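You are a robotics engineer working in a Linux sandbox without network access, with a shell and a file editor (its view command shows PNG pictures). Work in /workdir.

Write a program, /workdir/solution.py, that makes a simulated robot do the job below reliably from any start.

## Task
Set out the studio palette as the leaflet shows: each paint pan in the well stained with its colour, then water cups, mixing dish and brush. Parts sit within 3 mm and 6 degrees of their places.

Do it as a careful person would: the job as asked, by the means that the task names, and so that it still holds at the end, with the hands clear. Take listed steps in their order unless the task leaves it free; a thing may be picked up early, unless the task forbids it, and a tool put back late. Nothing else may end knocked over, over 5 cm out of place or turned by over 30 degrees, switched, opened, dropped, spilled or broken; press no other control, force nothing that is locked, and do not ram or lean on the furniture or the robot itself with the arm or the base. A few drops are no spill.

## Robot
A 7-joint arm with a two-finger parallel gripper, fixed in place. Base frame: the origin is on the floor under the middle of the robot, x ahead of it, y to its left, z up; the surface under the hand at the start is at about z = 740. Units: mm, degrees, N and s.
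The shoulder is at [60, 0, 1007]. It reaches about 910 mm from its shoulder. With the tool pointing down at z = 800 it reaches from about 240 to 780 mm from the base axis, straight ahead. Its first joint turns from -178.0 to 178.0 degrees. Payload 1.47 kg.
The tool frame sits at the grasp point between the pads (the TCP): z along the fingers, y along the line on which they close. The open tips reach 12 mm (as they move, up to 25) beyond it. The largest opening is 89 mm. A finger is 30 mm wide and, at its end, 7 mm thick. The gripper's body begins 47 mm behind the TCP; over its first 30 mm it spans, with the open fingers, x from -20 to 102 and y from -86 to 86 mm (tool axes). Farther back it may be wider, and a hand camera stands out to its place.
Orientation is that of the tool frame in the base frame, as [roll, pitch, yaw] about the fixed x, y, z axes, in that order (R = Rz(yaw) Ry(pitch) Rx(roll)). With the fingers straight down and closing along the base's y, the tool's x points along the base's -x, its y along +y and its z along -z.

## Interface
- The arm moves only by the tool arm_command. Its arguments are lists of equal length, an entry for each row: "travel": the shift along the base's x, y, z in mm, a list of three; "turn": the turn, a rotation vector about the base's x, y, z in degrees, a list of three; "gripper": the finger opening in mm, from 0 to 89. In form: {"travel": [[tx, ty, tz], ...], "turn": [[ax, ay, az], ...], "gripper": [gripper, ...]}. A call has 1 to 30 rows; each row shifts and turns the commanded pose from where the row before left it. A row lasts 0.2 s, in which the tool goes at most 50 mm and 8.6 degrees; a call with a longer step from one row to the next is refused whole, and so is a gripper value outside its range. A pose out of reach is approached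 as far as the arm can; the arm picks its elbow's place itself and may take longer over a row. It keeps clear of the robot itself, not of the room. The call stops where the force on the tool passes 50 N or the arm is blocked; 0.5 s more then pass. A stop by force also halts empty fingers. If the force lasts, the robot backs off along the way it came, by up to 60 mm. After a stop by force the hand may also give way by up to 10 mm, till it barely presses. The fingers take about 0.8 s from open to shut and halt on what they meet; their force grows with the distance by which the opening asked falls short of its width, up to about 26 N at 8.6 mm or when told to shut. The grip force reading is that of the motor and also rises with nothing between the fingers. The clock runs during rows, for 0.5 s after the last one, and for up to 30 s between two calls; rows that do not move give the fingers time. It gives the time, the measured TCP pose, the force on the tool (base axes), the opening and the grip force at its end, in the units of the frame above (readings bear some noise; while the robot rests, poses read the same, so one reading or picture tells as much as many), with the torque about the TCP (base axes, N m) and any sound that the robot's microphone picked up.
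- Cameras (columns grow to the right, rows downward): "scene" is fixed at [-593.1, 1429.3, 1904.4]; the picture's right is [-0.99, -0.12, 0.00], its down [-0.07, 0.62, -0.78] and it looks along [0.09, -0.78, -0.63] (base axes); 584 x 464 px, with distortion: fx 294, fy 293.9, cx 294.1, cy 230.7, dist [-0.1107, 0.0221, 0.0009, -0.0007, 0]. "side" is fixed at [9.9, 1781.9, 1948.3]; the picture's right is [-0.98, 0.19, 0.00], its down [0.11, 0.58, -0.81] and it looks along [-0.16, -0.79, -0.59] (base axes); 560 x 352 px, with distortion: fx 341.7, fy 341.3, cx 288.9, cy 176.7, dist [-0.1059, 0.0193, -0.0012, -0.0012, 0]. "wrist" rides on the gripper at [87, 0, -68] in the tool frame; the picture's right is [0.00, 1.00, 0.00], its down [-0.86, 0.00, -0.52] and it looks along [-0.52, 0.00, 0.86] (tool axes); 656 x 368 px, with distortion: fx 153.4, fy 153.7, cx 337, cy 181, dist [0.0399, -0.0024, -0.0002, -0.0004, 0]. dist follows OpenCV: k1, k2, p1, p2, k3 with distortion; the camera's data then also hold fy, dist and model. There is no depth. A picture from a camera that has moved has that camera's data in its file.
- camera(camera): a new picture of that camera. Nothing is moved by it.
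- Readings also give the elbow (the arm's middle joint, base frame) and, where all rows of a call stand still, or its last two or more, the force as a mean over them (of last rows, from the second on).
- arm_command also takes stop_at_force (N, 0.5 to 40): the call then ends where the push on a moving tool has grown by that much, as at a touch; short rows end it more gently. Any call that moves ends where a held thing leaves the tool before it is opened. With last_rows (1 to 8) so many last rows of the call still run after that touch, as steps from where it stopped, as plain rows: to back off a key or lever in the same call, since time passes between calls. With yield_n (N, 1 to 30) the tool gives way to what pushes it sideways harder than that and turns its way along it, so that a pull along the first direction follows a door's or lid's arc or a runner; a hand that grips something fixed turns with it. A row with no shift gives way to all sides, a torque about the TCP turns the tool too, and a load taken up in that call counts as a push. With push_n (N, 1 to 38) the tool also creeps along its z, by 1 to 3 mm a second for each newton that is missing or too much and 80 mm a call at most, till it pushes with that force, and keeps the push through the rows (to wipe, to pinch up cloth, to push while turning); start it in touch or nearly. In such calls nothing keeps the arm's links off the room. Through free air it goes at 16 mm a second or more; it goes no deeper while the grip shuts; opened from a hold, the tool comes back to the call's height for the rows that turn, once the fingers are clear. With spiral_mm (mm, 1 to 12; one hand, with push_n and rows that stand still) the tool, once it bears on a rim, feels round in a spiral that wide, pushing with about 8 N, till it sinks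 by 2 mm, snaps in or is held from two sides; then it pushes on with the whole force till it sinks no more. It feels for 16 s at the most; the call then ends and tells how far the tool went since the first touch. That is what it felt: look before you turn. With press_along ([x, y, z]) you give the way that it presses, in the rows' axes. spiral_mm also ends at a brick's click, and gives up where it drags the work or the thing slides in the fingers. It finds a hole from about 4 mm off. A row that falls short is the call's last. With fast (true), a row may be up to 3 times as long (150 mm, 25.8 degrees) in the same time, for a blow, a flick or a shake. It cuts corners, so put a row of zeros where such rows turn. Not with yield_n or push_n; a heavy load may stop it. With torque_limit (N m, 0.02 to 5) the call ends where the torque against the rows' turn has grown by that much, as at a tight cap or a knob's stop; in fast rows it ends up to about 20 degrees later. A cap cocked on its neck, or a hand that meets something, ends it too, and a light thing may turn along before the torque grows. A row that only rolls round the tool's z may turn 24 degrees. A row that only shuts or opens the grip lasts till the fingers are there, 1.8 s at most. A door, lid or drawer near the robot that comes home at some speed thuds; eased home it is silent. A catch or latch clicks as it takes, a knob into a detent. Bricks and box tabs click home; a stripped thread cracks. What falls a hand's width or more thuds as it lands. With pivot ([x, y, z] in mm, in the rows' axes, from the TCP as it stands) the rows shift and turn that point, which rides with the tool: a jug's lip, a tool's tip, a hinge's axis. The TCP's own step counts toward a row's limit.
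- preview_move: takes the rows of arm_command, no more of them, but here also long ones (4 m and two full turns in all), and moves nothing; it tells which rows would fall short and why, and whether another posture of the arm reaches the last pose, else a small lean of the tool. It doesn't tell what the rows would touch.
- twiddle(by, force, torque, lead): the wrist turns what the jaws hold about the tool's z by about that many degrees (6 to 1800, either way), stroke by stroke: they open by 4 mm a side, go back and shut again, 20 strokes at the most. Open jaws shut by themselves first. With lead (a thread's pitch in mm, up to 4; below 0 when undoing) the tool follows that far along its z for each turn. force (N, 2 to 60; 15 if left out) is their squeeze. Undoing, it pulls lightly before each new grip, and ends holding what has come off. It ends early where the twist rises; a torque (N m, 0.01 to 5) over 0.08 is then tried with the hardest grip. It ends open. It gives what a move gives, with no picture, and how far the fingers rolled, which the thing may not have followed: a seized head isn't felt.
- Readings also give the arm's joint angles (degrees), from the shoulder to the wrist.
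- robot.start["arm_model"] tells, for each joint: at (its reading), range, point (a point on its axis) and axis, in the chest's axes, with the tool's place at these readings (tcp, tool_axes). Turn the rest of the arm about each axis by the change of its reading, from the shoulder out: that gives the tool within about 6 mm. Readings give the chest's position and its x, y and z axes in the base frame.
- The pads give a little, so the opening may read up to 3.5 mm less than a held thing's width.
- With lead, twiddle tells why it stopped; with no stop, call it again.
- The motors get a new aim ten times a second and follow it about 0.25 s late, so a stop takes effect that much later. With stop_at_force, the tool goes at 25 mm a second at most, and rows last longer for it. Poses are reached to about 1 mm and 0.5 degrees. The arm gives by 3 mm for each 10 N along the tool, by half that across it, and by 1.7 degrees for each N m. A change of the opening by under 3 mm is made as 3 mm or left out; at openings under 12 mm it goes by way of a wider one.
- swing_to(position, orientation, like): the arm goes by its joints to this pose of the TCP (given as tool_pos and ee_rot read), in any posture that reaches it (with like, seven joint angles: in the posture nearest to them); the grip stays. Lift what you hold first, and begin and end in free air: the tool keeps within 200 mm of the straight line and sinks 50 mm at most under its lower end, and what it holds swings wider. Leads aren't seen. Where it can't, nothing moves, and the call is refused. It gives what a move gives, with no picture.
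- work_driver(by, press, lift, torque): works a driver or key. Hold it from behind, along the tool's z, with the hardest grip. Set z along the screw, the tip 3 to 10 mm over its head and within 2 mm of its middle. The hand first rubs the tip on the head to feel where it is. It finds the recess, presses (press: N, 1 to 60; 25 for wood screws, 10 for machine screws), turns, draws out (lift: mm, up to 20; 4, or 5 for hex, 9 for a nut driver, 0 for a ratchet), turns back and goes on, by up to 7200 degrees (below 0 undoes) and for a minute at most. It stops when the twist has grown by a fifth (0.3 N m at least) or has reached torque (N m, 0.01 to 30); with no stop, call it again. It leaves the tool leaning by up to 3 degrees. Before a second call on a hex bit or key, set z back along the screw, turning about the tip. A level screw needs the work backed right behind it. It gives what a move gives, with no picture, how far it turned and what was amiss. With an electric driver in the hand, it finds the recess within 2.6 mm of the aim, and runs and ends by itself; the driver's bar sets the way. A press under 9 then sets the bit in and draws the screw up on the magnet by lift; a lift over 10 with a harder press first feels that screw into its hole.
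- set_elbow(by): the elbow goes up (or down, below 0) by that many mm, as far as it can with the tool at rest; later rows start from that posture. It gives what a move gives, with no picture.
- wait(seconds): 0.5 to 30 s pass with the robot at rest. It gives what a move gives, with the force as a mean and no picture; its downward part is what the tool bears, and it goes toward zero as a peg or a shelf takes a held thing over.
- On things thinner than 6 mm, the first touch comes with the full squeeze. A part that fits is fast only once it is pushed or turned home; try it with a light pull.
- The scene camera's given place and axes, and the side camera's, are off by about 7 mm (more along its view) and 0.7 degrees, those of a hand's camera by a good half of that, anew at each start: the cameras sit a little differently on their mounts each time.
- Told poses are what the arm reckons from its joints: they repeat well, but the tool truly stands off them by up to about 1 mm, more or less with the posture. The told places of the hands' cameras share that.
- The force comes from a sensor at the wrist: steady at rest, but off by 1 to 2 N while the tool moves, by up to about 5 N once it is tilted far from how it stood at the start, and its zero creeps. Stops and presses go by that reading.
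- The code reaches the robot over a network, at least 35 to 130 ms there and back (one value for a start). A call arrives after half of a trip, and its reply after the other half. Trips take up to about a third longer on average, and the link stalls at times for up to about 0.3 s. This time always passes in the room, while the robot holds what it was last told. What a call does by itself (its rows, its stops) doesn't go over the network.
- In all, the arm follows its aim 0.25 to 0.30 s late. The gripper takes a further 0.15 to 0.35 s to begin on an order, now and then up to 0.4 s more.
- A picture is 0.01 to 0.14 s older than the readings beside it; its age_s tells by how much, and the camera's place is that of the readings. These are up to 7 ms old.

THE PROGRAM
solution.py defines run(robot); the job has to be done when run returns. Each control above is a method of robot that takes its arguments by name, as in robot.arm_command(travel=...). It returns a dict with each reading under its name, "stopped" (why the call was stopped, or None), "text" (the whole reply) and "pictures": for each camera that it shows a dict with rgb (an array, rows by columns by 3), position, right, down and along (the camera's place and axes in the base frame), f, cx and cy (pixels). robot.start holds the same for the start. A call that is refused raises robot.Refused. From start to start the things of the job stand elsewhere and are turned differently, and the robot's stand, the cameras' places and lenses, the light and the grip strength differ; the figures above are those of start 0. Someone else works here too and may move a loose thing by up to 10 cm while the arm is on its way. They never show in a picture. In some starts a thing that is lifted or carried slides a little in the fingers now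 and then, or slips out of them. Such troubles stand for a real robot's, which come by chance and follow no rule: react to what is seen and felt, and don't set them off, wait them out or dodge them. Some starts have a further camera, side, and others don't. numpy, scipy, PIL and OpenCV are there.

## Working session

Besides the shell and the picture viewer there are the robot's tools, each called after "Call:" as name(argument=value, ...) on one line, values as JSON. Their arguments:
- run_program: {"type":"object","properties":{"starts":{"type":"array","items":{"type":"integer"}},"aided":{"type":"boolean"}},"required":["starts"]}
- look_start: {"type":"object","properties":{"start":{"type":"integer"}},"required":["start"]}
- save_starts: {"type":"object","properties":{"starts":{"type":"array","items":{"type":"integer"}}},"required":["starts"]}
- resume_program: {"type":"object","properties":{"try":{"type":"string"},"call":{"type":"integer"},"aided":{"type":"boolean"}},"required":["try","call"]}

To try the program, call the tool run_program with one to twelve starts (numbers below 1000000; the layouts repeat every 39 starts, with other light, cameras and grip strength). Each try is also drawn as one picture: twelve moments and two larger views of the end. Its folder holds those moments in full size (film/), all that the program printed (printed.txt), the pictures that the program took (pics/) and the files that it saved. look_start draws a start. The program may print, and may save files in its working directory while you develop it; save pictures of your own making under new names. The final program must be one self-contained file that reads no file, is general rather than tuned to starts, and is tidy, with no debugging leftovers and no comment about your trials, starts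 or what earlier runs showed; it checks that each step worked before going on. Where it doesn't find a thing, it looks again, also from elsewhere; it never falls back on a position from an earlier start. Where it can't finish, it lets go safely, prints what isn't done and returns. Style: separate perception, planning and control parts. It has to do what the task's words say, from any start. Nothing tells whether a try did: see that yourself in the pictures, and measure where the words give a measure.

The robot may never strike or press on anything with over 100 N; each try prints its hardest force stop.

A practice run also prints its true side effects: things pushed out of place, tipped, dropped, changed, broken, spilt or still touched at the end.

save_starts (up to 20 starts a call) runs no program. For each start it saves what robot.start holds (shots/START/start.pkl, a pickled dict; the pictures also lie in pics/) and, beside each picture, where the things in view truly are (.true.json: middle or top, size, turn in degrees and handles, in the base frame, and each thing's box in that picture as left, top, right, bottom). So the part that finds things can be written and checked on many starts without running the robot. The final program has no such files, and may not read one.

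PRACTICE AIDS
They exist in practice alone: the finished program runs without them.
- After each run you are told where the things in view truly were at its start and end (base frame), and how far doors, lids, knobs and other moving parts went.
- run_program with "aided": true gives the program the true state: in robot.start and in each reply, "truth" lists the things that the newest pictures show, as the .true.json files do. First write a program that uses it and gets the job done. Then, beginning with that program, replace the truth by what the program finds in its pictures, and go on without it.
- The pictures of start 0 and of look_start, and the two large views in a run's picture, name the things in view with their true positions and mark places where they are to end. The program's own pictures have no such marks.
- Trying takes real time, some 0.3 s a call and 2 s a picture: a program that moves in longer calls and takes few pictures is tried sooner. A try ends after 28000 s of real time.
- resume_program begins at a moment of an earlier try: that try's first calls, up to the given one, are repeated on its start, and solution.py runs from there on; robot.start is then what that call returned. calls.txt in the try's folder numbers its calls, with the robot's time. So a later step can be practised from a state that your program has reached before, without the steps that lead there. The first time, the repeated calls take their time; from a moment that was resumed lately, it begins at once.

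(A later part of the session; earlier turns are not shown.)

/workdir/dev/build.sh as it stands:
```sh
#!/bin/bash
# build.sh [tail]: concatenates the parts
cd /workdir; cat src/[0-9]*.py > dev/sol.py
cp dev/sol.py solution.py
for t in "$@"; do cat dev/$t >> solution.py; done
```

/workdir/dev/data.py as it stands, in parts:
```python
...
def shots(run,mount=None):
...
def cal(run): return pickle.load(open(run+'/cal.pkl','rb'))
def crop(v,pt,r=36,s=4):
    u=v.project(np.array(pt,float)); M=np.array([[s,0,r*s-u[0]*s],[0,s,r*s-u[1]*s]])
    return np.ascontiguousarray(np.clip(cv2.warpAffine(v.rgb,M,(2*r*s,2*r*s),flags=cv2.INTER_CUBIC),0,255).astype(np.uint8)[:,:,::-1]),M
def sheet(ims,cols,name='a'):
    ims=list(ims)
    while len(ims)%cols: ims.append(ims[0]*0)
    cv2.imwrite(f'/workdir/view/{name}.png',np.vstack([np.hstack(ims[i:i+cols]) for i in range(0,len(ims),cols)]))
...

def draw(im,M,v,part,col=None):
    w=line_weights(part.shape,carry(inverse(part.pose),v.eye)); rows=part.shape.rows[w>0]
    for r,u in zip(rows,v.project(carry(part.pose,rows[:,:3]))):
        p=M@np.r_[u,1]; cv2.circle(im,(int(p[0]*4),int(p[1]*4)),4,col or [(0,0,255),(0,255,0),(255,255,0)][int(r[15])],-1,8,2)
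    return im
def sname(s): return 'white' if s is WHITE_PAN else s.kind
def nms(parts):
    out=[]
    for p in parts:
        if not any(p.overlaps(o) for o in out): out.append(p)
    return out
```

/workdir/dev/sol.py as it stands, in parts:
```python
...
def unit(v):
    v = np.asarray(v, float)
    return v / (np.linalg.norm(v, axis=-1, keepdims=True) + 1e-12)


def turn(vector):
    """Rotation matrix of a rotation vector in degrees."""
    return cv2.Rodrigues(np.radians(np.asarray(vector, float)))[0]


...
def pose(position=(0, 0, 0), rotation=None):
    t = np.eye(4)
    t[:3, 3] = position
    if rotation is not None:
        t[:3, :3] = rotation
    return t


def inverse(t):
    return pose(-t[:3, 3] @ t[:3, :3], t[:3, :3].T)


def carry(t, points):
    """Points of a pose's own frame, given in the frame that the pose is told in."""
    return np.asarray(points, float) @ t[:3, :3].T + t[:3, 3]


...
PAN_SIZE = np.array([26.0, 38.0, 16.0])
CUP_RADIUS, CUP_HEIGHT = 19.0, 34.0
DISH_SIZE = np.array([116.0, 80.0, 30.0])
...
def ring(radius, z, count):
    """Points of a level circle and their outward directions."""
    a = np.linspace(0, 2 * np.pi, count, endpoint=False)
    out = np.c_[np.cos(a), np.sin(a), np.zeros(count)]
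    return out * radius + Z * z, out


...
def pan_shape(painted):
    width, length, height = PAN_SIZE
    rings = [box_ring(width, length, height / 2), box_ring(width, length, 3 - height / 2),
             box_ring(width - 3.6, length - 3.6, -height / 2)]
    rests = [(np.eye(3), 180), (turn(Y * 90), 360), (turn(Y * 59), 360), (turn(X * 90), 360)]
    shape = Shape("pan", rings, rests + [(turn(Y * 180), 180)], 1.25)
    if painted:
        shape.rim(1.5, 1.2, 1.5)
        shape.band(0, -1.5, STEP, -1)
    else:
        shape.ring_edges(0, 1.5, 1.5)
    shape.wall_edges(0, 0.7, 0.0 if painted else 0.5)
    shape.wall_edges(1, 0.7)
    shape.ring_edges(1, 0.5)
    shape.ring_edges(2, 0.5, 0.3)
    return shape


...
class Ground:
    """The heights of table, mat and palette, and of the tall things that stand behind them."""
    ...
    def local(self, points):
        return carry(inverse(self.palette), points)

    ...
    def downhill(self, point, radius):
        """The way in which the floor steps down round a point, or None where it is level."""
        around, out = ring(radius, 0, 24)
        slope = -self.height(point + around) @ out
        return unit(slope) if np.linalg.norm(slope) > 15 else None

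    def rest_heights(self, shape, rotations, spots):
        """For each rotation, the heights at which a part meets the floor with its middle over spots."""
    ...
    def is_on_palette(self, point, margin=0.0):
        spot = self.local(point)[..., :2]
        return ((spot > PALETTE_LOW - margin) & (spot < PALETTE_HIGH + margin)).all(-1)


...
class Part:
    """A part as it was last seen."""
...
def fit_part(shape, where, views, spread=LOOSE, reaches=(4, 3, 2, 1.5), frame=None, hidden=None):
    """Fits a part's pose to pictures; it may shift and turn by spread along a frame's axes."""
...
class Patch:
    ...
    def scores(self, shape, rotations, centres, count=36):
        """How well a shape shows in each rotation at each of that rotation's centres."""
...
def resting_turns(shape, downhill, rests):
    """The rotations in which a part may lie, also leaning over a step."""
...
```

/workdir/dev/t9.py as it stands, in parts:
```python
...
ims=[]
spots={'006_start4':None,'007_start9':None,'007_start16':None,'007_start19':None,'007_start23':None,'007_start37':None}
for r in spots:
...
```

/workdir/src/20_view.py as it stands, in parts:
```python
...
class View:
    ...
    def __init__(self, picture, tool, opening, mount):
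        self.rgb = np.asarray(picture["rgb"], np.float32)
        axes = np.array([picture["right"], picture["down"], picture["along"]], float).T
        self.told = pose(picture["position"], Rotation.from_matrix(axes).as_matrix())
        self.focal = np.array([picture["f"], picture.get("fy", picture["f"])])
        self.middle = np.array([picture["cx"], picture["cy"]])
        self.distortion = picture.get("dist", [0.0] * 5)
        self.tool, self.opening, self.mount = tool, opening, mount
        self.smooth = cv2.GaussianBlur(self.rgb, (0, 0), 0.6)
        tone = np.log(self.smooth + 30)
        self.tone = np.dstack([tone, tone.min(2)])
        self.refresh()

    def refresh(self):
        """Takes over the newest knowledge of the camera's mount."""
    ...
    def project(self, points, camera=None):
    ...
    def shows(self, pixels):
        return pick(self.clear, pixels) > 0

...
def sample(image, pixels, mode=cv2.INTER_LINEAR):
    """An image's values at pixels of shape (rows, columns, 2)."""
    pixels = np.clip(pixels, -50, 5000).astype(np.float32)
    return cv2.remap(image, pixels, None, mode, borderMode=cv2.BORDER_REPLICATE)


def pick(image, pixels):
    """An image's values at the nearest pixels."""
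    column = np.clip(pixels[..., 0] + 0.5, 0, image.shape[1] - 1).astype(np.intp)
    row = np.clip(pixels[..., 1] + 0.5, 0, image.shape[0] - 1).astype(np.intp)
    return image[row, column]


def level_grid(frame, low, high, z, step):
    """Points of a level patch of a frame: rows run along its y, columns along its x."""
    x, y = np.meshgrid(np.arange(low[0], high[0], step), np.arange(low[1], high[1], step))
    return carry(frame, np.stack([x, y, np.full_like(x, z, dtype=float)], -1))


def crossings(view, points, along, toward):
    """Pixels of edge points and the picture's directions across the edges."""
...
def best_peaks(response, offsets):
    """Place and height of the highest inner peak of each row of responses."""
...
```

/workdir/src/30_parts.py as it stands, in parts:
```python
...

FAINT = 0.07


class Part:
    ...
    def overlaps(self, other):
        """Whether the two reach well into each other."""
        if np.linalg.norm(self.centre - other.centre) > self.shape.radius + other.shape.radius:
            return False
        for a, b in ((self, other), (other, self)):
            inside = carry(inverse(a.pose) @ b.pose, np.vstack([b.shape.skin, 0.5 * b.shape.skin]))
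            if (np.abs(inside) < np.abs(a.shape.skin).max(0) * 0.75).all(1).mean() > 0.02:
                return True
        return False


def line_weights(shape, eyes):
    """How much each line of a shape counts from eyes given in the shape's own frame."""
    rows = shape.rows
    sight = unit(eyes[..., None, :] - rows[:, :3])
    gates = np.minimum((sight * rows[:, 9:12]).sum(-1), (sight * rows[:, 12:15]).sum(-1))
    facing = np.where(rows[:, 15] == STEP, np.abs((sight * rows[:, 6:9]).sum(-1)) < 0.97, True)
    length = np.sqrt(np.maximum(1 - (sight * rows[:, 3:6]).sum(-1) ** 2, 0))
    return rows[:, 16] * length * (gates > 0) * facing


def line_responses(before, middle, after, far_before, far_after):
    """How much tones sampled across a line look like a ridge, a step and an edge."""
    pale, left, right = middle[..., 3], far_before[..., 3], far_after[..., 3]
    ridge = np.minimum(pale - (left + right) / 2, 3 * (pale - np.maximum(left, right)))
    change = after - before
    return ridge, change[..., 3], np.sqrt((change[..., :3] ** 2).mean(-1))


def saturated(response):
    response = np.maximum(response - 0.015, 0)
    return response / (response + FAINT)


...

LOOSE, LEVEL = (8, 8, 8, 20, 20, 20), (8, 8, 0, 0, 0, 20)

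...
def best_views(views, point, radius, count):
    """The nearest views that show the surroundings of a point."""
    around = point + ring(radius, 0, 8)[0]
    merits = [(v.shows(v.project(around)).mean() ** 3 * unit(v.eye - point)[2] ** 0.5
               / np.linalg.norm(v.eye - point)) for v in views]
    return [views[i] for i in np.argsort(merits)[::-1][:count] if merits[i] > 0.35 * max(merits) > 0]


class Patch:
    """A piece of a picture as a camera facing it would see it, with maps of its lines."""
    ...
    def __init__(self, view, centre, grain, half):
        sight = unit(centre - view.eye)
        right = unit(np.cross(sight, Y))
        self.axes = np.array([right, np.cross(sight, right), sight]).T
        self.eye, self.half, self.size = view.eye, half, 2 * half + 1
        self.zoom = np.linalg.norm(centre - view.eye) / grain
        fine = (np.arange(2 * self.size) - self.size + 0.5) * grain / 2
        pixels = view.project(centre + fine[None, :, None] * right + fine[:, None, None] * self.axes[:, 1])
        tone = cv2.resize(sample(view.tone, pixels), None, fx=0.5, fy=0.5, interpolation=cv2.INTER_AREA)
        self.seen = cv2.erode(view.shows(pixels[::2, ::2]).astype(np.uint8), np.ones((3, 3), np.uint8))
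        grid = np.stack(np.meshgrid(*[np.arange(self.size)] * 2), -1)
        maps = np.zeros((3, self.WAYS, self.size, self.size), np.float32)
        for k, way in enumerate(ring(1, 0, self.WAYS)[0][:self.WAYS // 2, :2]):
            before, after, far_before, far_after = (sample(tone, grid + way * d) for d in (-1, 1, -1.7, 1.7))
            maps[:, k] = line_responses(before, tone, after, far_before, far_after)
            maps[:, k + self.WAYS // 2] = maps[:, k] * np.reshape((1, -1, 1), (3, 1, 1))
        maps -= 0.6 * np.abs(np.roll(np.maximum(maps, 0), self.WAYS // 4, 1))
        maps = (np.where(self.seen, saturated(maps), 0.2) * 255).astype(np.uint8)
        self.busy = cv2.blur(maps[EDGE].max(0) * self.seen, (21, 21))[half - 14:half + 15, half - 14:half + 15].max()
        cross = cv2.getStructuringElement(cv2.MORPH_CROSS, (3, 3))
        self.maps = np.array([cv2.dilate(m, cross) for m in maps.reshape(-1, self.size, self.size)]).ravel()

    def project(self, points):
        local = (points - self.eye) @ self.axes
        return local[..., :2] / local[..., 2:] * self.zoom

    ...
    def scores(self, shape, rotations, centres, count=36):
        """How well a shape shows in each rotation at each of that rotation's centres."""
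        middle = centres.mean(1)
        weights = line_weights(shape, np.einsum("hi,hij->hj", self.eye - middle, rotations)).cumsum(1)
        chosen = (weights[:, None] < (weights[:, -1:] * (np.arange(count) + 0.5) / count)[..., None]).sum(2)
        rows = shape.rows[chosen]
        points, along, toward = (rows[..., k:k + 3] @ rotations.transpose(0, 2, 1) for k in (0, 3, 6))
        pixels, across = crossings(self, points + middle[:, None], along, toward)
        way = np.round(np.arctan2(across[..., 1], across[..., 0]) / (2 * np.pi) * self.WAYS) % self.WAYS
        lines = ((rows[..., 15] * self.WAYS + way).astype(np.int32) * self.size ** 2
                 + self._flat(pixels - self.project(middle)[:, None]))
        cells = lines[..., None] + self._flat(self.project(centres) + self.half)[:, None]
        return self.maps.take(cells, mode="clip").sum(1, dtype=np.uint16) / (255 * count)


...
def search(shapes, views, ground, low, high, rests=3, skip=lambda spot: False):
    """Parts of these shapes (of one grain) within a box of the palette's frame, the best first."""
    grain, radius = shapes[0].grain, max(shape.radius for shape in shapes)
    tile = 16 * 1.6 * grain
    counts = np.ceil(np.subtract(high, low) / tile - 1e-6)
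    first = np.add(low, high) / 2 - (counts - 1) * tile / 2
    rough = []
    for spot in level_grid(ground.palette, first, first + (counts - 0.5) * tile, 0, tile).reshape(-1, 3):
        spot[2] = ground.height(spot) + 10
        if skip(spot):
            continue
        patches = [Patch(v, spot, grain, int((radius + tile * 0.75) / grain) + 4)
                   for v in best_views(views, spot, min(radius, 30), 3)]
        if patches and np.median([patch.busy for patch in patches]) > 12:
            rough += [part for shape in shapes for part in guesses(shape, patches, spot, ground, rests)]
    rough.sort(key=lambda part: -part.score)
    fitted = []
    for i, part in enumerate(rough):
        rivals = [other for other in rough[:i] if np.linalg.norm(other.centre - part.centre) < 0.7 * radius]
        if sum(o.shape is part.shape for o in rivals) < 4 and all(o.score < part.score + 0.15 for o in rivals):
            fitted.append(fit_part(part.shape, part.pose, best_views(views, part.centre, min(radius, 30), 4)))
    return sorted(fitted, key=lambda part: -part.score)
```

View /workdir/view/a.png

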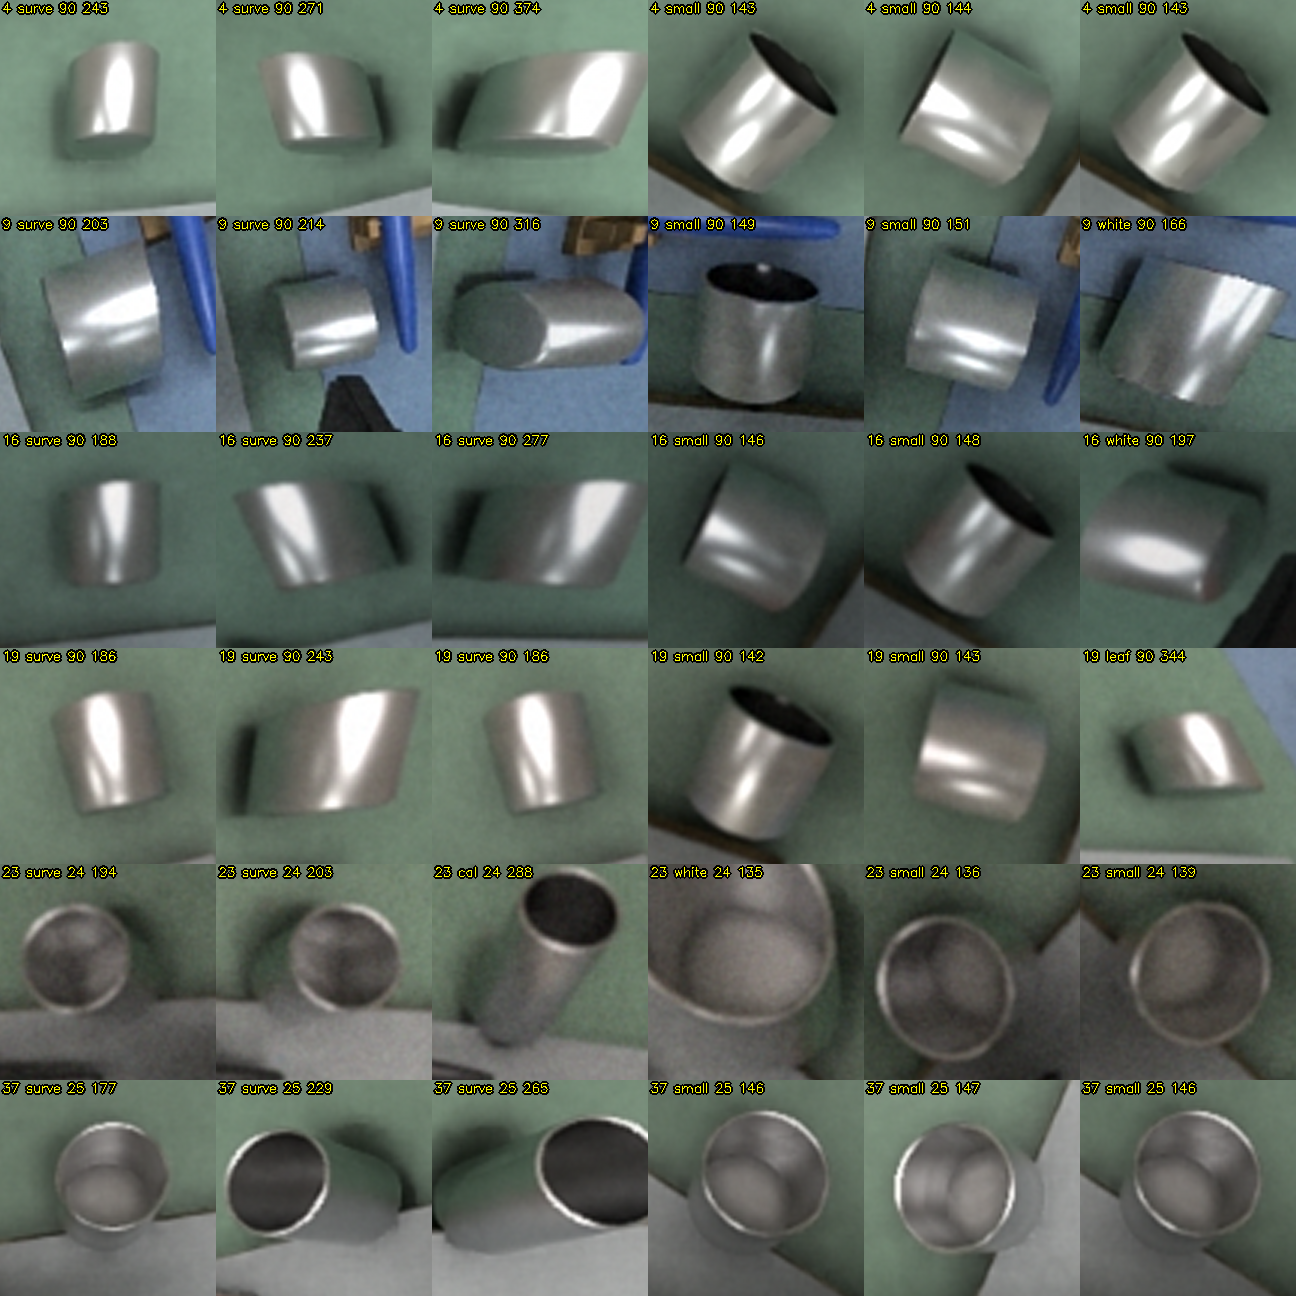

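```bash
cd /workdir && cat > src/15_solids.py <<'E'
RIDGE, STEP, EDGE = range(3)
ANY_WAY = (0.0, 0.0, 0.0, -1.0)


def box_ring(width, length, z):
    return np.array([(x * width / 2, y * length / 2, z)
                     for x, y in ((1, -1), (1, 1), (-1, 1), (-1, -1))])


def round_rings(profile, count):
    return [ring(radius, z, count)[0] for radius, z in profile]


class Shape:
    """A kind of part: a solid of level rings (top first) and the lines that pictures show of it.

    A line is a bright RIDGE, a STEP toward a paler side, or just an EDGE.  It
    shows when the camera is on the side of both its gates and when the first
    three numbers of "lit", a direction, point upward by more than the fourth.
    The rests are the ways in which the part may lie, each with its period of turn.
    """

    def __init__(self, kind, rings, rests, grain):
        self.kind, self.rests, self.grain = kind, rests, grain
        self.rings = np.array(rings, float)
        self.is_round = self.rings.shape[1] > 4
        self.radius = float(np.linalg.norm(self.rings, axis=2).max())
        self.ahead = np.roll(self.rings, -1, 1)
        walls = unit(np.cross(self.rings[1:] - self.rings[:-1], (self.ahead - self.rings)[:-1]))
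        cap = np.broadcast_to(Z, walls[:1].shape)
        self.faces = np.concatenate([cap, walls, -cap])
        self.skin = self._skin()
        self.half = np.abs(self.skin).max(0)
        self._lines = []

    def _skin(self):
        """Points all over the solid's wall."""
        points = []
        for upper, lower in zip(self.rings, self.rings[1:]):
            for share in np.linspace(0, 1, int(abs(upper[0, 2] - lower[0, 2]) / 7) + 2):
                level = upper + (lower - upper) * share
                for a, b in zip(level, np.roll(level, -1, 0)):
                    points += list(np.linspace(a, b, int(np.linalg.norm(b - a) / 7) + 1, endpoint=False))
        return np.unique(np.round(points, 2), axis=0)

    def ring_edges(self, level):
        """The edges of a ring: both ends, the face above and the face below."""
        return zip(self.rings[level], self.ahead[level], self.faces[level], self.faces[level + 1])

    def wall_edges(self, level):
        """The edges that run down from a ring: both ends and both faces."""
        faces = self.faces[level + 1]
        return zip(self.rings[level], self.rings[level + 1], np.roll(faces, 1, 0), faces)

    def line(self, a, b, look, toward, gates, weight, lit=ANY_WAY):
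        length = np.linalg.norm(b - a)
        count = max(1, round(length / (4 * self.grain)))
        for share in (np.arange(count) + 0.5) / count:
            self._lines.append((a + (b - a) * share, unit(b - a), toward, gates, look,
                                weight * length / count, lit))

    def outline(self, edges, look, weight, inward=False, lit=None):
        """Lines where edges bound the part's picture; lit is the least rise of the face seen."""
        for a, b, one, other in edges:
            for seen, unseen in ((one, other), (other, one)):
                self.line(a, b, look, (one + other) * (-1 if inward else 1), (seen, -unseen), weight,
                          ANY_WAY if lit is None else (*seen, lit))

    def creases(self, edges, weight):
        """Lines between two faces in sight, of which the upper one is paler."""
        for a, b, one, other in edges:
            for upper, lower in ((one, other), (other, one)):
                self.line(a, b, STEP, upper - lower, (upper, lower), weight, (*unit(upper - lower), 0.2))

    def rim(self, inward, downward, weight, lit=ANY_WAY):
        """A bright line round the top, which reaches so far onto the top and down the wall."""
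        for a, b, _, out in self.ring_edges(0):
            for top, wall in ((1, 1), (1, -1), (-1, 1))[:3 if downward else 2]:
                middle = -(out * inward * (top > 0) + Z * downward * (wall > 0)) / 2
                self.line(a + middle, b + middle, RIDGE, out + Z, (top * Z, wall * out), weight, lit)

    def band(self, level, z, paler, weight, lit=None):
        """A step round the wall below a ring, paler upward (1) or downward (-1)."""
        upper, lower = self.rings[level], self.rings[level + 1]
        points = upper + (lower - upper) * (z - upper[0, 2]) / (lower[0, 2] - upper[0, 2])
        for a, b, out in zip(points, np.roll(points, -1, 0), self.faces[level + 1]):
            self.line(a, b, STEP, paler * Z, (out, out), weight, ANY_WAY if lit is None else (*out, lit))

    def finished(self):
        (self.points, self.along, self.toward, self.gates, self.looks, self.weights,
         self.lit) = (np.array(column) for column in zip(*self._lines))
        return self

    def weights_from(self, eyes, ups):
        """How much each line counts from eyes, with ups pointing up; both in the shape's frame."""
        shown = ups @ self.lit[:, :3].T > self.lit[:, 3]
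        for gate in (self.gates[:, 0], self.gates[:, 1]):
            shown &= eyes @ gate.T > (gate * self.points).sum(1)
        return self.weights * shown * np.sqrt(np.abs(1 - (unit(eyes) @ self.along.T) ** 2))


def pan_shape(painted):
    width, length, height = PAN_SIZE
    rings = [box_ring(width, length, height / 2), box_ring(width, length, 3 - height / 2),
             box_ring(width - 3.6, length - 3.6, -height / 2)]
    rests = [(np.eye(3), 180), (turn(Y * 90), 360), (turn(Y * 121), 360), (turn(Y * 59), 360),
             (turn(X * 90), 360), (turn(Y * 180), 180)]
    rests = [rests[0], rests[1], rests[3], rests[4], rests[5]]
    shape = Shape("pan", rings, rests, 1.25)
    lower = [*shape.wall_edges(1), *shape.ring_edges(1), *shape.ring_edges(2)]
    if painted:
        shape.rim(1.5, 1.2, 1.0)
        shape.band(0, -1.5, -1, 0.8)
        shape.outline(shape.wall_edges(0), EDGE, 0.5)
    else:
        upper = [*shape.ring_edges(0), *shape.wall_edges(0)]
        shape.outline(upper, STEP, 1.0, True, 0.35)
        shape.creases(upper, 1.0)
        shape.outline(upper, EDGE, 0.15)
    shape.outline(lower, STEP, 0.8, True, 0.35)
    shape.creases([*shape.wall_edges(1), *shape.ring_edges(2)], 0.6)
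    shape.outline(lower, EDGE, 0.15)
    return shape.finished()


def cup_shape():
    """Polished steel: a standing cup shows only its rim, a lying one its ends and dark mouth."""
    top = CUP_HEIGHT / 2
    rings = round_rings([(CUP_RADIUS, top), (CUP_RADIUS, 3 - top), (CUP_RADIUS - 1.8, -top)], 24)
    shape = Shape("cup", rings, [(np.eye(3), 0), (turn(Y * 90), 360)], 1.25)
    shape.rim(1.2, 0.0, 1.0, (*Z, 0.5))
    for a, b, _, out in shape.ring_edges(0):
        shape.line(a, b, STEP, -Z, (-Z, out), 1.0, (*unit(out - Z * 0.5), 0.5))
        shape.line(a - out, b - out, STEP, out, (Z, Z), 1.0, (*-Z, -0.5))
    for a, b, bevel, _ in shape.ring_edges(2):
        out = unit(bevel * (1, 1, 0))
        shape.line(a, b, STEP, Z, (bevel, bevel), 1.0, (*unit(out - Z * 0.3), 0.5))
    for a, b, one, other in shape.wall_edges(0):
        for gates in ((one, -other), (-one, other)):
            shape.line(a, b, EDGE, one, gates, 0.25, (*-Z, -0.5))
    return shape.finished()


def dish_shape():
    length, width, height = DISH_SIZE
    rings = [box_ring(length, width, 16 - height / 2), box_ring(length, width, -height / 2)]
    shape = Shape("dish", rings, [(np.eye(3), 180)], 2.2)
    shape.rim(2.5, 0.0, 1.0)
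    tab = box_ring(7, 42, height / 2)
    for a, b in zip(tab, np.roll(tab, -1, 0)):
        shape.line(a, b, EDGE, np.cross(b - a, Z), (Z, Z), 0.6)
    shape.tab = np.vstack([tab, tab - Z * 14, (tab + np.roll(tab, 1, 0)) / 2])
    return shape.finished()


def brush_shape():
    """The brush lies along its z, the bristles at the lower end."""
    profile = [(2.8, 85), (5.4, 35), (5.4, -36), (4.8, -61.5), (4.8, -72), (1.0, -85)]
    shape = Shape("brush", round_rings(profile, 12), [(turn(Y * 90), 360)], 1.7)
    shape.outline([*shape.wall_edges(0), *shape.wall_edges(1)], STEP, 1.0)
    shape.outline([*shape.wall_edges(3), *shape.wall_edges(4)], STEP, 1.5)
    shape.outline(shape.ring_edges(0), STEP, 4.0)
    shape.band(1, -36, -1, 4.0, 0.3)
    shape.band(2, -61.5, 1, 4.0, 0.3)
    return shape.finished()


PAINTED_PAN, WHITE_PAN = pan_shape(True), pan_shape(False)
CUP, DISH, BRUSH = cup_shape(), dish_shape(), brush_shape()


E
python3 - <<'E'
p='/workdir/src/15_solids.py'
s=open(p).read()
a=s.index("    rests = [(np.eye(3), 180), (turn(Y * 90), 360), (turn(Y * 121)")
b=s.index('    shape = Shape("pan"')
s=s[:a]+"""    rests = [(np.eye(3), 180), (turn(Y * 90), 360), (turn(Y * 59), 360),
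             (turn(X * 90), 360), (turn(Y * 180), 180)]
"""+s[b:]
open(p,'w').write(s)

p='/workdir/src/30_parts.py'
s=open(p).read()
s=s.replace("FAINT = 0.07\n","FAINT = np.array([0.06, 0.14, 0.14])\n")
a=s.index("def line_weights"); b=s.index("def line_responses")
s=s[:a]+s[b:]
s=s.replace("np.abs(a.shape.skin).max(0) * 0.75","a.shape.half * 0.75")
a=s.index("def saturated"); b=s.index("LOOSE, LEVEL")
s=s[:a]+'''def saturated(response, faint):
    response = np.maximum(response - faint / 4, 0)
    return response / (response + faint)


def part_marks(view, shape, where, reach, hidden=None):
    """Where a picture shows a part's lines: points, pixels, directions, weights, strengths."""
    weights = shape.weights_from(carry(inverse(where), view.eye), where[2, :3])
    index = np.nonzero(weights)[0]
    if not len(index):
        return None
    points, axes = carry(where, shape.points[index]), where[:3, :3].T
    pixels, across = crossings(view, points, shape.along[index] @ axes, shape.toward[index] @ axes)
    good = view.shows(pixels + 2 * across) & view.shows(pixels - 2 * across)
    if hidden is not None:
        good &= ~hidden(view, points)
    index, pixels, across = index[good], pixels[good], across[good]
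    if not len(index):
        return None
    offsets = np.arange(-reach - 2.5, reach + 2.6, 0.5)
    tones = sample(view.tone, pixels[:, None] + across[:, None] * offsets[:, None])
    responses = line_responses(tones[:, 2:-6], tones[:, 4:-4], tones[:, 6:-2], tones[:, :-8], tones[:, 8:])
    looks, offsets = shape.looks[index], offsets[4:-4]
    nearness = 1 - 0.4 * (offsets / (reach + 0.5)) ** 2
    offset, height = best_peaks(np.choose(looks[:, None], responses) * nearness, offsets)
    return (shape.points[index], pixels + across * offset[:, None], across, weights[index],
            saturated(height, FAINT[looks]))


'''+s[b:]
a=s.index("        maps = np.zeros((3, self.WAYS"); b=s.index("    def project(self, points):")
s=s[:a]+'''        maps = []
        for way in ring(1, 0, self.WAYS)[0][:self.WAYS // 2, :2]:
            before, after, far_before, far_after = (
                cv2.warpAffine(tone, np.c_[np.eye(2), -way * d], tone.shape[:2], borderMode=cv2.BORDER_REPLICATE)
                for d in (-1, 1, -1.7, 1.7))
            maps.append(line_responses(before, tone, after, far_before, far_after))
        maps = np.array(maps).swapaxes(0, 1)
        maps = np.concatenate([maps, maps * np.float32([1, -1, 1])[:, None, None, None]], 1)
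        maps -= 0.6 * np.roll(np.where([[[[0]]], [[[1]]], [[[0]]]], np.abs(maps), np.maximum(maps, 0)), self.WAYS // 4, 1)
        maps = saturated(maps, np.float32(FAINT)[:, None, None, None])
        maps = np.where(self.seen, maps * 255, 50).astype(np.uint8).reshape(-1, self.size)
        self.maps = cv2.dilate(maps, cv2.getStructuringElement(cv2.MORPH_CROSS, (3, 3))).ravel()

'''+s[b:]
s=s.replace("""        grid = np.stack(np.meshgrid(*[np.arange(self.size)] * 2), -1)
""","")
a=s.index("        weights = line_weights(shape, np.einsum"); b=s.index("        pixels, across = crossings(self,")
s=s[:a]+'''        weights = shape.weights_from(np.einsum("hi,hij->hj", self.eye - middle, rotations), rotations[:, 2])
        rows = np.arange(len(weights))[:, None]
        shares = (weights + 1e-6).cumsum(1)
        chosen = np.searchsorted((shares / shares[:, -1:] + rows).ravel(), rows + (np.arange(count) + 0.5) / count)
        chosen %= weights.shape[1]
        points, along, toward = (v[chosen] @ rotations.transpose(0, 2, 1)
                                 for v in (shape.points, shape.along, shape.toward))
'''+s[b:]
s=s.replace("(rows[..., 15] * self.WAYS + way)","(shape.looks[chosen] * self.WAYS + way)")
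s=s.replace("np.sqrt((change[..., :3] ** 2).mean(-1))","np.sqrt((change[..., 0] ** 2 + change[..., 1] ** 2 + change[..., 2] ** 2) / 3)")
s=s.replace("""        patches = [Patch(v, spot, grain, int((radius + tile * 0.75) / grain) + 4)
                   for v in best_views(views, spot, min(radius, 30), 3)]
        if patches and np.median([patch.busy for patch in patches]) > 12:
""","""        near = best_views(views, spot, min(radius, 30), 3)
        around = spot + level_grid(np.eye(4), (-tile / 2,) * 2, (tile / 2 + 1,) * 2, 0, tile / 4)
        if near and np.min([pick(v.busy, v.project(around)) for v in near[:2]], 0).max() > BUSY:
            patches = [Patch(v, spot, grain, int((radius + tile * 0.75) / grain) + 4) for v in near]
""")
s=s.replace("FAINT = ","BUSY = 0.0\nFAINT = ",1)
open(p,'w').write(s)
p='/workdir/src/20_view.py'
s=open(p).read()
s=s.replace("""        self.refresh()

    def refresh""","""        self.busy = cv2.dilate(np.sqrt(np.abs(cv2.cornerMinEigenVal(tone.min(2), 21))), np.ones((15, 15)))
        self.refresh()

    def refresh""")
open(p,'w').write(s)
p='/workdir/dev/data.py'
s=open(p).read()
a=s.index("def draw("); b=s.index("def sname")
s=s[:a]+'''def draw(im,M,v,part,col=None):
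    S=part.shape; w=S.weights_from(carry(inverse(part.pose),v.eye),part.pose[2,:3]); i=np.nonzero(w)[0]
    for k,u in zip(i,v.project(carry(part.pose,S.points[i]))):
        p=M@np.r_[u,1]; cv2.circle(im,(int(p[0]*4),int(p[1]*4)),4,col or [(0,0,255),(0,255,0),(255,255,0)][S.looks[k]],-1,8,2)
    return im
'''+s[b:]
open(p,'w').write(s)
E
dev/build.sh log.py gather.py; cd dev; cat > t10.py <<'E'
from data import *
for run in sorted(glob.glob('/workdir/runs/00[67]_*')):
    V=[v for v in shots(run) if v.tag in('cal','survey')]; C=cal(run); P=C['P']
    def b(spot):
        near=best_views(V,spot,25,3); around=spot+level_grid(np.eye(4),(-16,-16),(17,17),0,8)
        return np.min([pick(v.busy,v.project(around)) for v in near[:2]],0).max() if near else 0
    tr=sorted((round(float(b(np.array(t['centre'])))*1000,1),t['name'][:5]) for t in C['truth'])
    bg=[b(s)*1000 for s in level_grid(P,(-440,-230),(440,240),-5,32).reshape(-1,3)]
    print(run[-8:],tr[:4],np.percentile(bg,[10,25,40,50,60,75]).round(1))
E
python3 t10.py
```

```text
6_start1 [(89.0, 'grey '), (91.5, 'green'), (93.4, 'mixin'), (97.0, 'pink ')] [ 16.7  40.8  64.2  82.   94.  115.4]
6_start2 [(88.2, 'pink '), (98.6, 'blue '), (100.3, 'beige'), (114.2, 'teal ')] [ 17.   36.8  65.4  88.  101.  120. ]
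6_start4 [(86.0, 'mixin'), (105.9, 'red p'), (108.3, 'beige'), (111.7, 'white')] [ 13.4  39.1  69.5  94.8 112.9 133.3]
_start15 [(93.7, 'small'), (106.2, 'pink '), (108.0, 'beige'), (114.2, 'grey ')] [ 17.3  29.9  54.8  83.2  99.8 126.5]
_start16 [(88.0, 'beige'), (98.6, 'pink '), (99.1, 'gold '), (104.9, 'grey ')] [ 13.5  28.1  56.3  81.6  97.6 117.8]
_start19 [(99.0, 'pink '), (101.9, 'small'), (107.4, 'beige'), (111.7, 'blue ')] [ 13.7  28.5  60.8  90.2 106.2 124.3]
_start22 [(112.8, 'grey '), (118.7, 'mixin'), (119.2, 'beige'), (124.9, 'pink ')] [ 12.2  23.4  65.8  99.7 123.5 149.9]
_start23 [(90.6, 'small'), (95.1, 'pink '), (97.3, 'beige'), (111.3, 'grey ')] [ 19.7  32.6  57.5  77.4  95.1 124.5]
_start32 [(98.8, 'blue '), (111.3, 'small'), (118.9, 'beige'), (122.8, 'gold ')] [ 17.7  33.3  69.9  95.7 111.9 137.4]
_start37 [(79.0, 'small'), (112.6, 'pink '), (133.8, 'white'), (139.0, 'grey ')] [ 10.6  26.6  59.4  84.4 109.9 143. ]
7_start8 [(140.5, 'pink '), (142.8, 'beige'), (165.3, 'grey '), (167.6, 'mixin')] [ 22.6  38.   74.4  97.  114.5 152.6]
7_start9 [(107.2, 'small'), (119.6, 'pink '), (132.2, 'small'), (148.8, 'grey ')] [ 19.6  32.9  65.5 102.  120.1 151.5]
```

```bash
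cd /workdir && sed -i 's/^BUSY = 0.0/BUSY = 0.045/' src/30_parts.py && dev/build.sh log.py gather.py; cd dev; cat > t7.py <<'E'
from data import *
import sys,os
cv2.setNumThreads(1)
for r in sys.argv[1:]:
    run='/workdir/runs/'+r
    V=[v for v in shots(run) if v.tag in('cal','survey')]; C=cal(run); G=Ground(C['P'],V)
    t=time.time()
    dish=search([DISH],V,G,(-400,-180),(400,190),skip=lambda s:G.is_on_palette(s,20))
    print(r,'dish',[(np.round(G.local(d.centre)),round(d.score,2)) for d in nms(dish)[:2]],round(time.time()-t,1)); t=time.time()
    br=search([BRUSH],V,G,(-40,125),(40,165))
    print('brush',[(np.round(G.local(d.centre),1),np.round(d.pose[:3,2]@G.palette[:3,:3],2),round(d.score,2)) for d in br[:3]],round(time.time()-t,1)); t=time.time()
    ps=search([PAINTED_PAN,WHITE_PAN,CUP],V,G,(-440,-235),(440,245),skip=lambda s:G.is_on_palette(s,-5))
    print(len(ps),'fits',round(time.time()-t,1))
    pickle.dump([(sname(p.shape),p.pose,p.score) for p in dish[:1]+br[:1]+ps],open('/tmp/fits_%s.pkl'%r,'wb'))
    out=nms(dish[:1]+br[:1]+ps)
    for p in out[:24]:
        tr=min(C['truth'],key=lambda t:np.linalg.norm(t['centre']-p.centre)); d=p.centre-tr['centre']
        others={sname(s):round(max([q.score for q in ps if q.shape is s and np.linalg.norm(q.centre-p.centre)<15]+[0]),2) for s in (PAINTED_PAN,WHITE_PAN,CUP)}
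        print('  %-6s %.2f'%(sname(p.shape),p.score),list(others.values()),np.round(G.local(p.centre)),'tilt %.0f'%p.tilt, ('%s %s tilt %s'%(tr['name'][:6],np.round(d,1),tr['tilt']) if np.linalg.norm(d)<15 else '-'))
E
export OMP_NUM_THREADS=1; python3 t7.py 007_start15 > /tmp/a & python3 t7.py 007_start19 >/tmp/b; wait; cat /tmp/a /tmp/b
```

```text
007_start15 dish [(array([-265.,   54.,    1.]), 0.65), (array([403., 199.,   0.]), 0.2)] 4.1
brush [(array([  0.1, 145.3,  -3.1]), array([ 1.  ,  0.02, -0.05]), 0.37), (array([ -1. , 144.3,  -9.8]), array([1.  , 0.02, 0.02]), 0.31), (array([  8.3, 144.3, -10.5]), array([-1.  , -0.03, -0.01]), 0.3)] 0.3
221 fits 30.8
  dish   0.65 [0, 0, 0] [-265.   54.    1.] tilt 0 mixing [ 1.1  0.1 -0.9] tilt 0
  brush  0.37 [0.24, 0, 0] [  0. 145.  -3.] tilt 93 -
  white  0.65 [0, 0.65, 0.13] [192.  16.  -4.] tilt 2 white  [1.8 0.4 0.3] tilt 0
  pan    0.64 [0.64, 0.51, 0] [ -75. -197.  -10.] tilt 61 black  [ 2.1  1.3 -0.1] tilt 59
  pan    0.64 [0.64, 0.41, 0] [-223.  134.   -5.] tilt 1 purple [ 2.4  0.1 -0.2] tilt 0
  pan    0.61 [0.61, 0.39, 0] [  82. -165.   -4.] tilt 0 red pa [2.  0.4 0.3] tilt 0
  pan    0.60 [0.6, 0.46, 0] [-290. -203.  -10.] tilt 89 brown  [1.7 1.1 0.2] tilt 90
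  pan    0.59 [0.59, 0.45, 0] [ 387. -100.  -15.] tilt 1 teal p [1.6 0.3 0.7] tilt 0
  pan    0.59 [0.59, 0.38, 0] [299.   3.  -4.] tilt 1 gold p [1.6 1.  0.2] tilt 0
  pan    0.58 [0.58, 0.39, 0] [ 294. -125.   -4.] tilt 0 green  [1.2 0.6 0.7] tilt 0
  pan    0.57 [0.57, 0.42, 0] [-211.  -64.   -4.] tilt 0 pink p [1.4 0.9 0.6] tilt 0
  pan    0.56 [0.56, 0.41, 0] [329. -55.  -4.] tilt 1 blue p [1.3 0.4 0.6] tilt 0
  pan    0.56 [0.56, 0.47, 0] [-393.  -20.  -12.] tilt 92 yellow [ 1.2  0.  -1.5] tilt 90
  pan    0.55 [0.55, 0.38, 0] [ 236. -144.   -4.] tilt 1 orange [1.5 0.1 0.6] tilt 0
  white  0.52 [0.5, 0.52, 0] [367.  25.  -4.] tilt 5 grey p [2.1 0.7 0.4] tilt 0
  white  0.48 [0, 0.48, 0] [-323.  -38.   -4.] tilt 6 beige  [ 1.3 -0.   0.4] tilt 0
  white  0.39 [0.35, 0.39, 0.23] [448. 164. -10.] tilt 92 -
  white  0.35 [0.29, 0.35, 0.27] [443. 217. -13.] tilt 60 -
  cup    0.32 [0, 0.2, 0.32] [418. 131.  -4.] tilt 31 -
  white  0.28 [0, 0.28, 0.16] [-11.  88.  11.] tilt 60 -
  cup    0.27 [0, 0, 0.27] [-416.  -22.   -9.] tilt 93 -
  white  0.26 [0, 0.26, 0] [140. 246. -12.] tilt 59 -
  white  0.25 [0, 0.25, 0] [ 104. -157.   -5.] tilt 2 -
  white  0.24 [0, 0.24, 0.14] [409. 177.  -9.] tilt 27 -
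007_start19 dish [(array([-265.,   55.,    2.]), 0.62), (array([404., 182.,   0.]), 0.23)] 4.4
brush [(array([  0.1, 145.1,  -1.6]), array([ 1.  ,  0.02, -0.03]), 0.48), (array([ -1.3, 141.1,  -7.6]), array([ 1.  ,  0.01, -0.03]), 0.37), (array([  6.8, 144.1, -11.7]), array([-1.  , -0.03,  0.01]), 0.29)] 0.4
218 fits 35.8
  dish   0.62 [0, 0, 0.2] [-265.   55.    2.] tilt 1 mixing [-0.8 -0.9 -1.4] tilt 0
  brush  0.48 [0, 0, 0.16] [  0. 145.  -2.] tilt 92 -
  white  0.63 [0, 0.63, 0] [ 201. -123.   -5.] tilt 3 white  [-1.7 -0.8 -1.7] tilt 0
  pan    0.60 [0.6, 0.43, 0] [387.  -8. -16.] tilt 1 green  [-1.2 -1.9 -1.3] tilt 0
  pan    0.59 [0.59, 0.39, 0] [-243.  143.   -4.] tilt 0 purple [-0.9 -1.  -0.4] tilt 0
  pan    0.59 [0.59, 0.37, 0] [297. -60.  -5.] tilt 1 teal p [-1.4 -0.7 -1.3] tilt 0
  pan    0.58 [0.58, 0.38, 0] [-144.  164.   -4.] tilt 1 black  [-0.7 -1.  -0.7] tilt 0
  pan    0.58 [0.58, 0.37, 0] [248.  54.  -5.] tilt 1 blue p [-0.8 -1.1 -1.3] tilt 0
  pan    0.58 [0.58, 0.4, 0] [-381.   -7.   -9.] tilt 27 yellow [-0.6 -1.2 -1. ] tilt 26
  pan    0.56 [0.56, 0.41, 0] [ 196. -175.   -4.] tilt 0 red pa [-0.8 -0.4 -0.7] tilt 0
  pan    0.55 [0.55, 0, 0] [317.  44.  -5.] tilt 3 gold p [-0.9 -1.4 -1.4] tilt 0
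  pan    0.53 [0.53, 0.38, 0] [-264. -139.   -3.] tilt 1 brown  [-0.6 -1.   0.4] tilt 0
  pan    0.52 [0.52, 0, 0] [ 260. -157.   -6.] tilt 1 orange [-1.9 -1.1 -2.2] tilt 0
  white  0.51 [0, 0.51, 0] [-310.  -69.   -4.] tilt 3 beige  [-0.8 -0.6 -0.5] tilt 0
  pan    0.48 [0.48, 0.45, 0] [-381. -129.   -8.] tilt 25 pink p [-0.9 -0.1 -0.3] tilt 26
  white  0.47 [0.44, 0.47, 0] [ 386. -118.  -12.] tilt 20 grey p [-1.9 -1.5 -2.9] tilt 23
  white  0.36 [0.32, 0.36, 0.23] [449. 163. -11.] tilt 89 -
  white  0.35 [0, 0.35, 0] [342. 213. -10.] tilt 78 small  [-1.4 -1.9 -6.8] tilt 90
  white  0.32 [0.3, 0.32, 0.25] [445. 217. -15.] tilt 78 -
  white  0.30 [0, 0.3, 0] [-11.  90.   7.] tilt 62 -
  white  0.29 [0.27, 0.29, 0.21] [ 184. -152.    4.] tilt 36 -
  white  0.29 [0, 0.29, 0] [-105. -196.  -15.] tilt 58 -
  white  0.28 [0, 0.28, 0.16] [412. 174. -11.] tilt 29 -
  pan    0.28 [0.28, 0.26, 0] [439. 131. -14.] tilt 78 -
```

```bash
cd /workdir/dev; cat > t11.py <<'E'
from data import *
import sys
ims=[]
for r,key in [('007_start15','cup'),('007_start19','cup'),('007_start23','cup'),('007_start9','cup'),('007_start19','beige')]:
    run='/workdir/runs/'+r
    V=[v for v in shots(run) if v.tag in('cal','survey')]; C=cal(run); G=Ground(C['P'],V)
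    S=CUP if key=='cup' else PAINTED_PAN
    for t in [t for t in C['truth'] if key in t['name']][:1]:
        c=np.array(t['centre']); near=best_views(V,c,25,3)
        pt=[Patch(v,c,1.25,44) for v in near]
        steps=(np.arange(16)-7.5)*2; spots=c+np.stack([*np.meshgrid(steps,steps),np.zeros((16,16))],-1).reshape(-1,3)
        R=resting_turns(S,G.downhill(c,37),3); ce=np.repeat(spots[None],len(R),0); ce[...,2]=G.rest_heights(S,R,spots)
        sc=np.array([p.scores(S,R,ce) for p in pt]); m=sc.mean(0); i,j=np.unravel_index(m.argmax(),m.shape)
        T=pose(ce[i,j],R[i]); p=fit_part(S,T,near)
        print(r,t['tilt'],sc[:,i,j].round(2),np.round(ce[i,j]-c),round(Part(S,T).tilt),'fit',round(p.score,2),np.round(p.centre-c,1),round(p.tilt))
        for v in near:
            im,M=crop(v,c,27,4); ims.append(im.copy()); ims.append(draw(im,M,v,p))
sheet(ims,6)
E
python3 t11.py
```

```text
007_start15 0 [0.11 0.61 0.37] [ 1. -1. -1.] 0 fit 0.35 [ 1.3  0.3 -0.1] 1
007_start19 90 [0.38 0.41] [-1. -1. -2.] 90 fit 0.29 [-2.3 -1.4 -2.4] 94
007_start23 24 [0.4  0.39 0.39] [-1.  3.  0.] 26 fit 0.39 [-1.5  2.7  1.9] 24
007_start9 0 [0.1  0.41 0.66] [-3.  1. -1.] 0 fit 0.31 [-1.9  1.3  0.2] 2
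007_start19 0 [0.22 0.36 0.39] [-1. -1. -2.] 0 fit 0.35 [-0.5 -0.3 -1.5] 2
```

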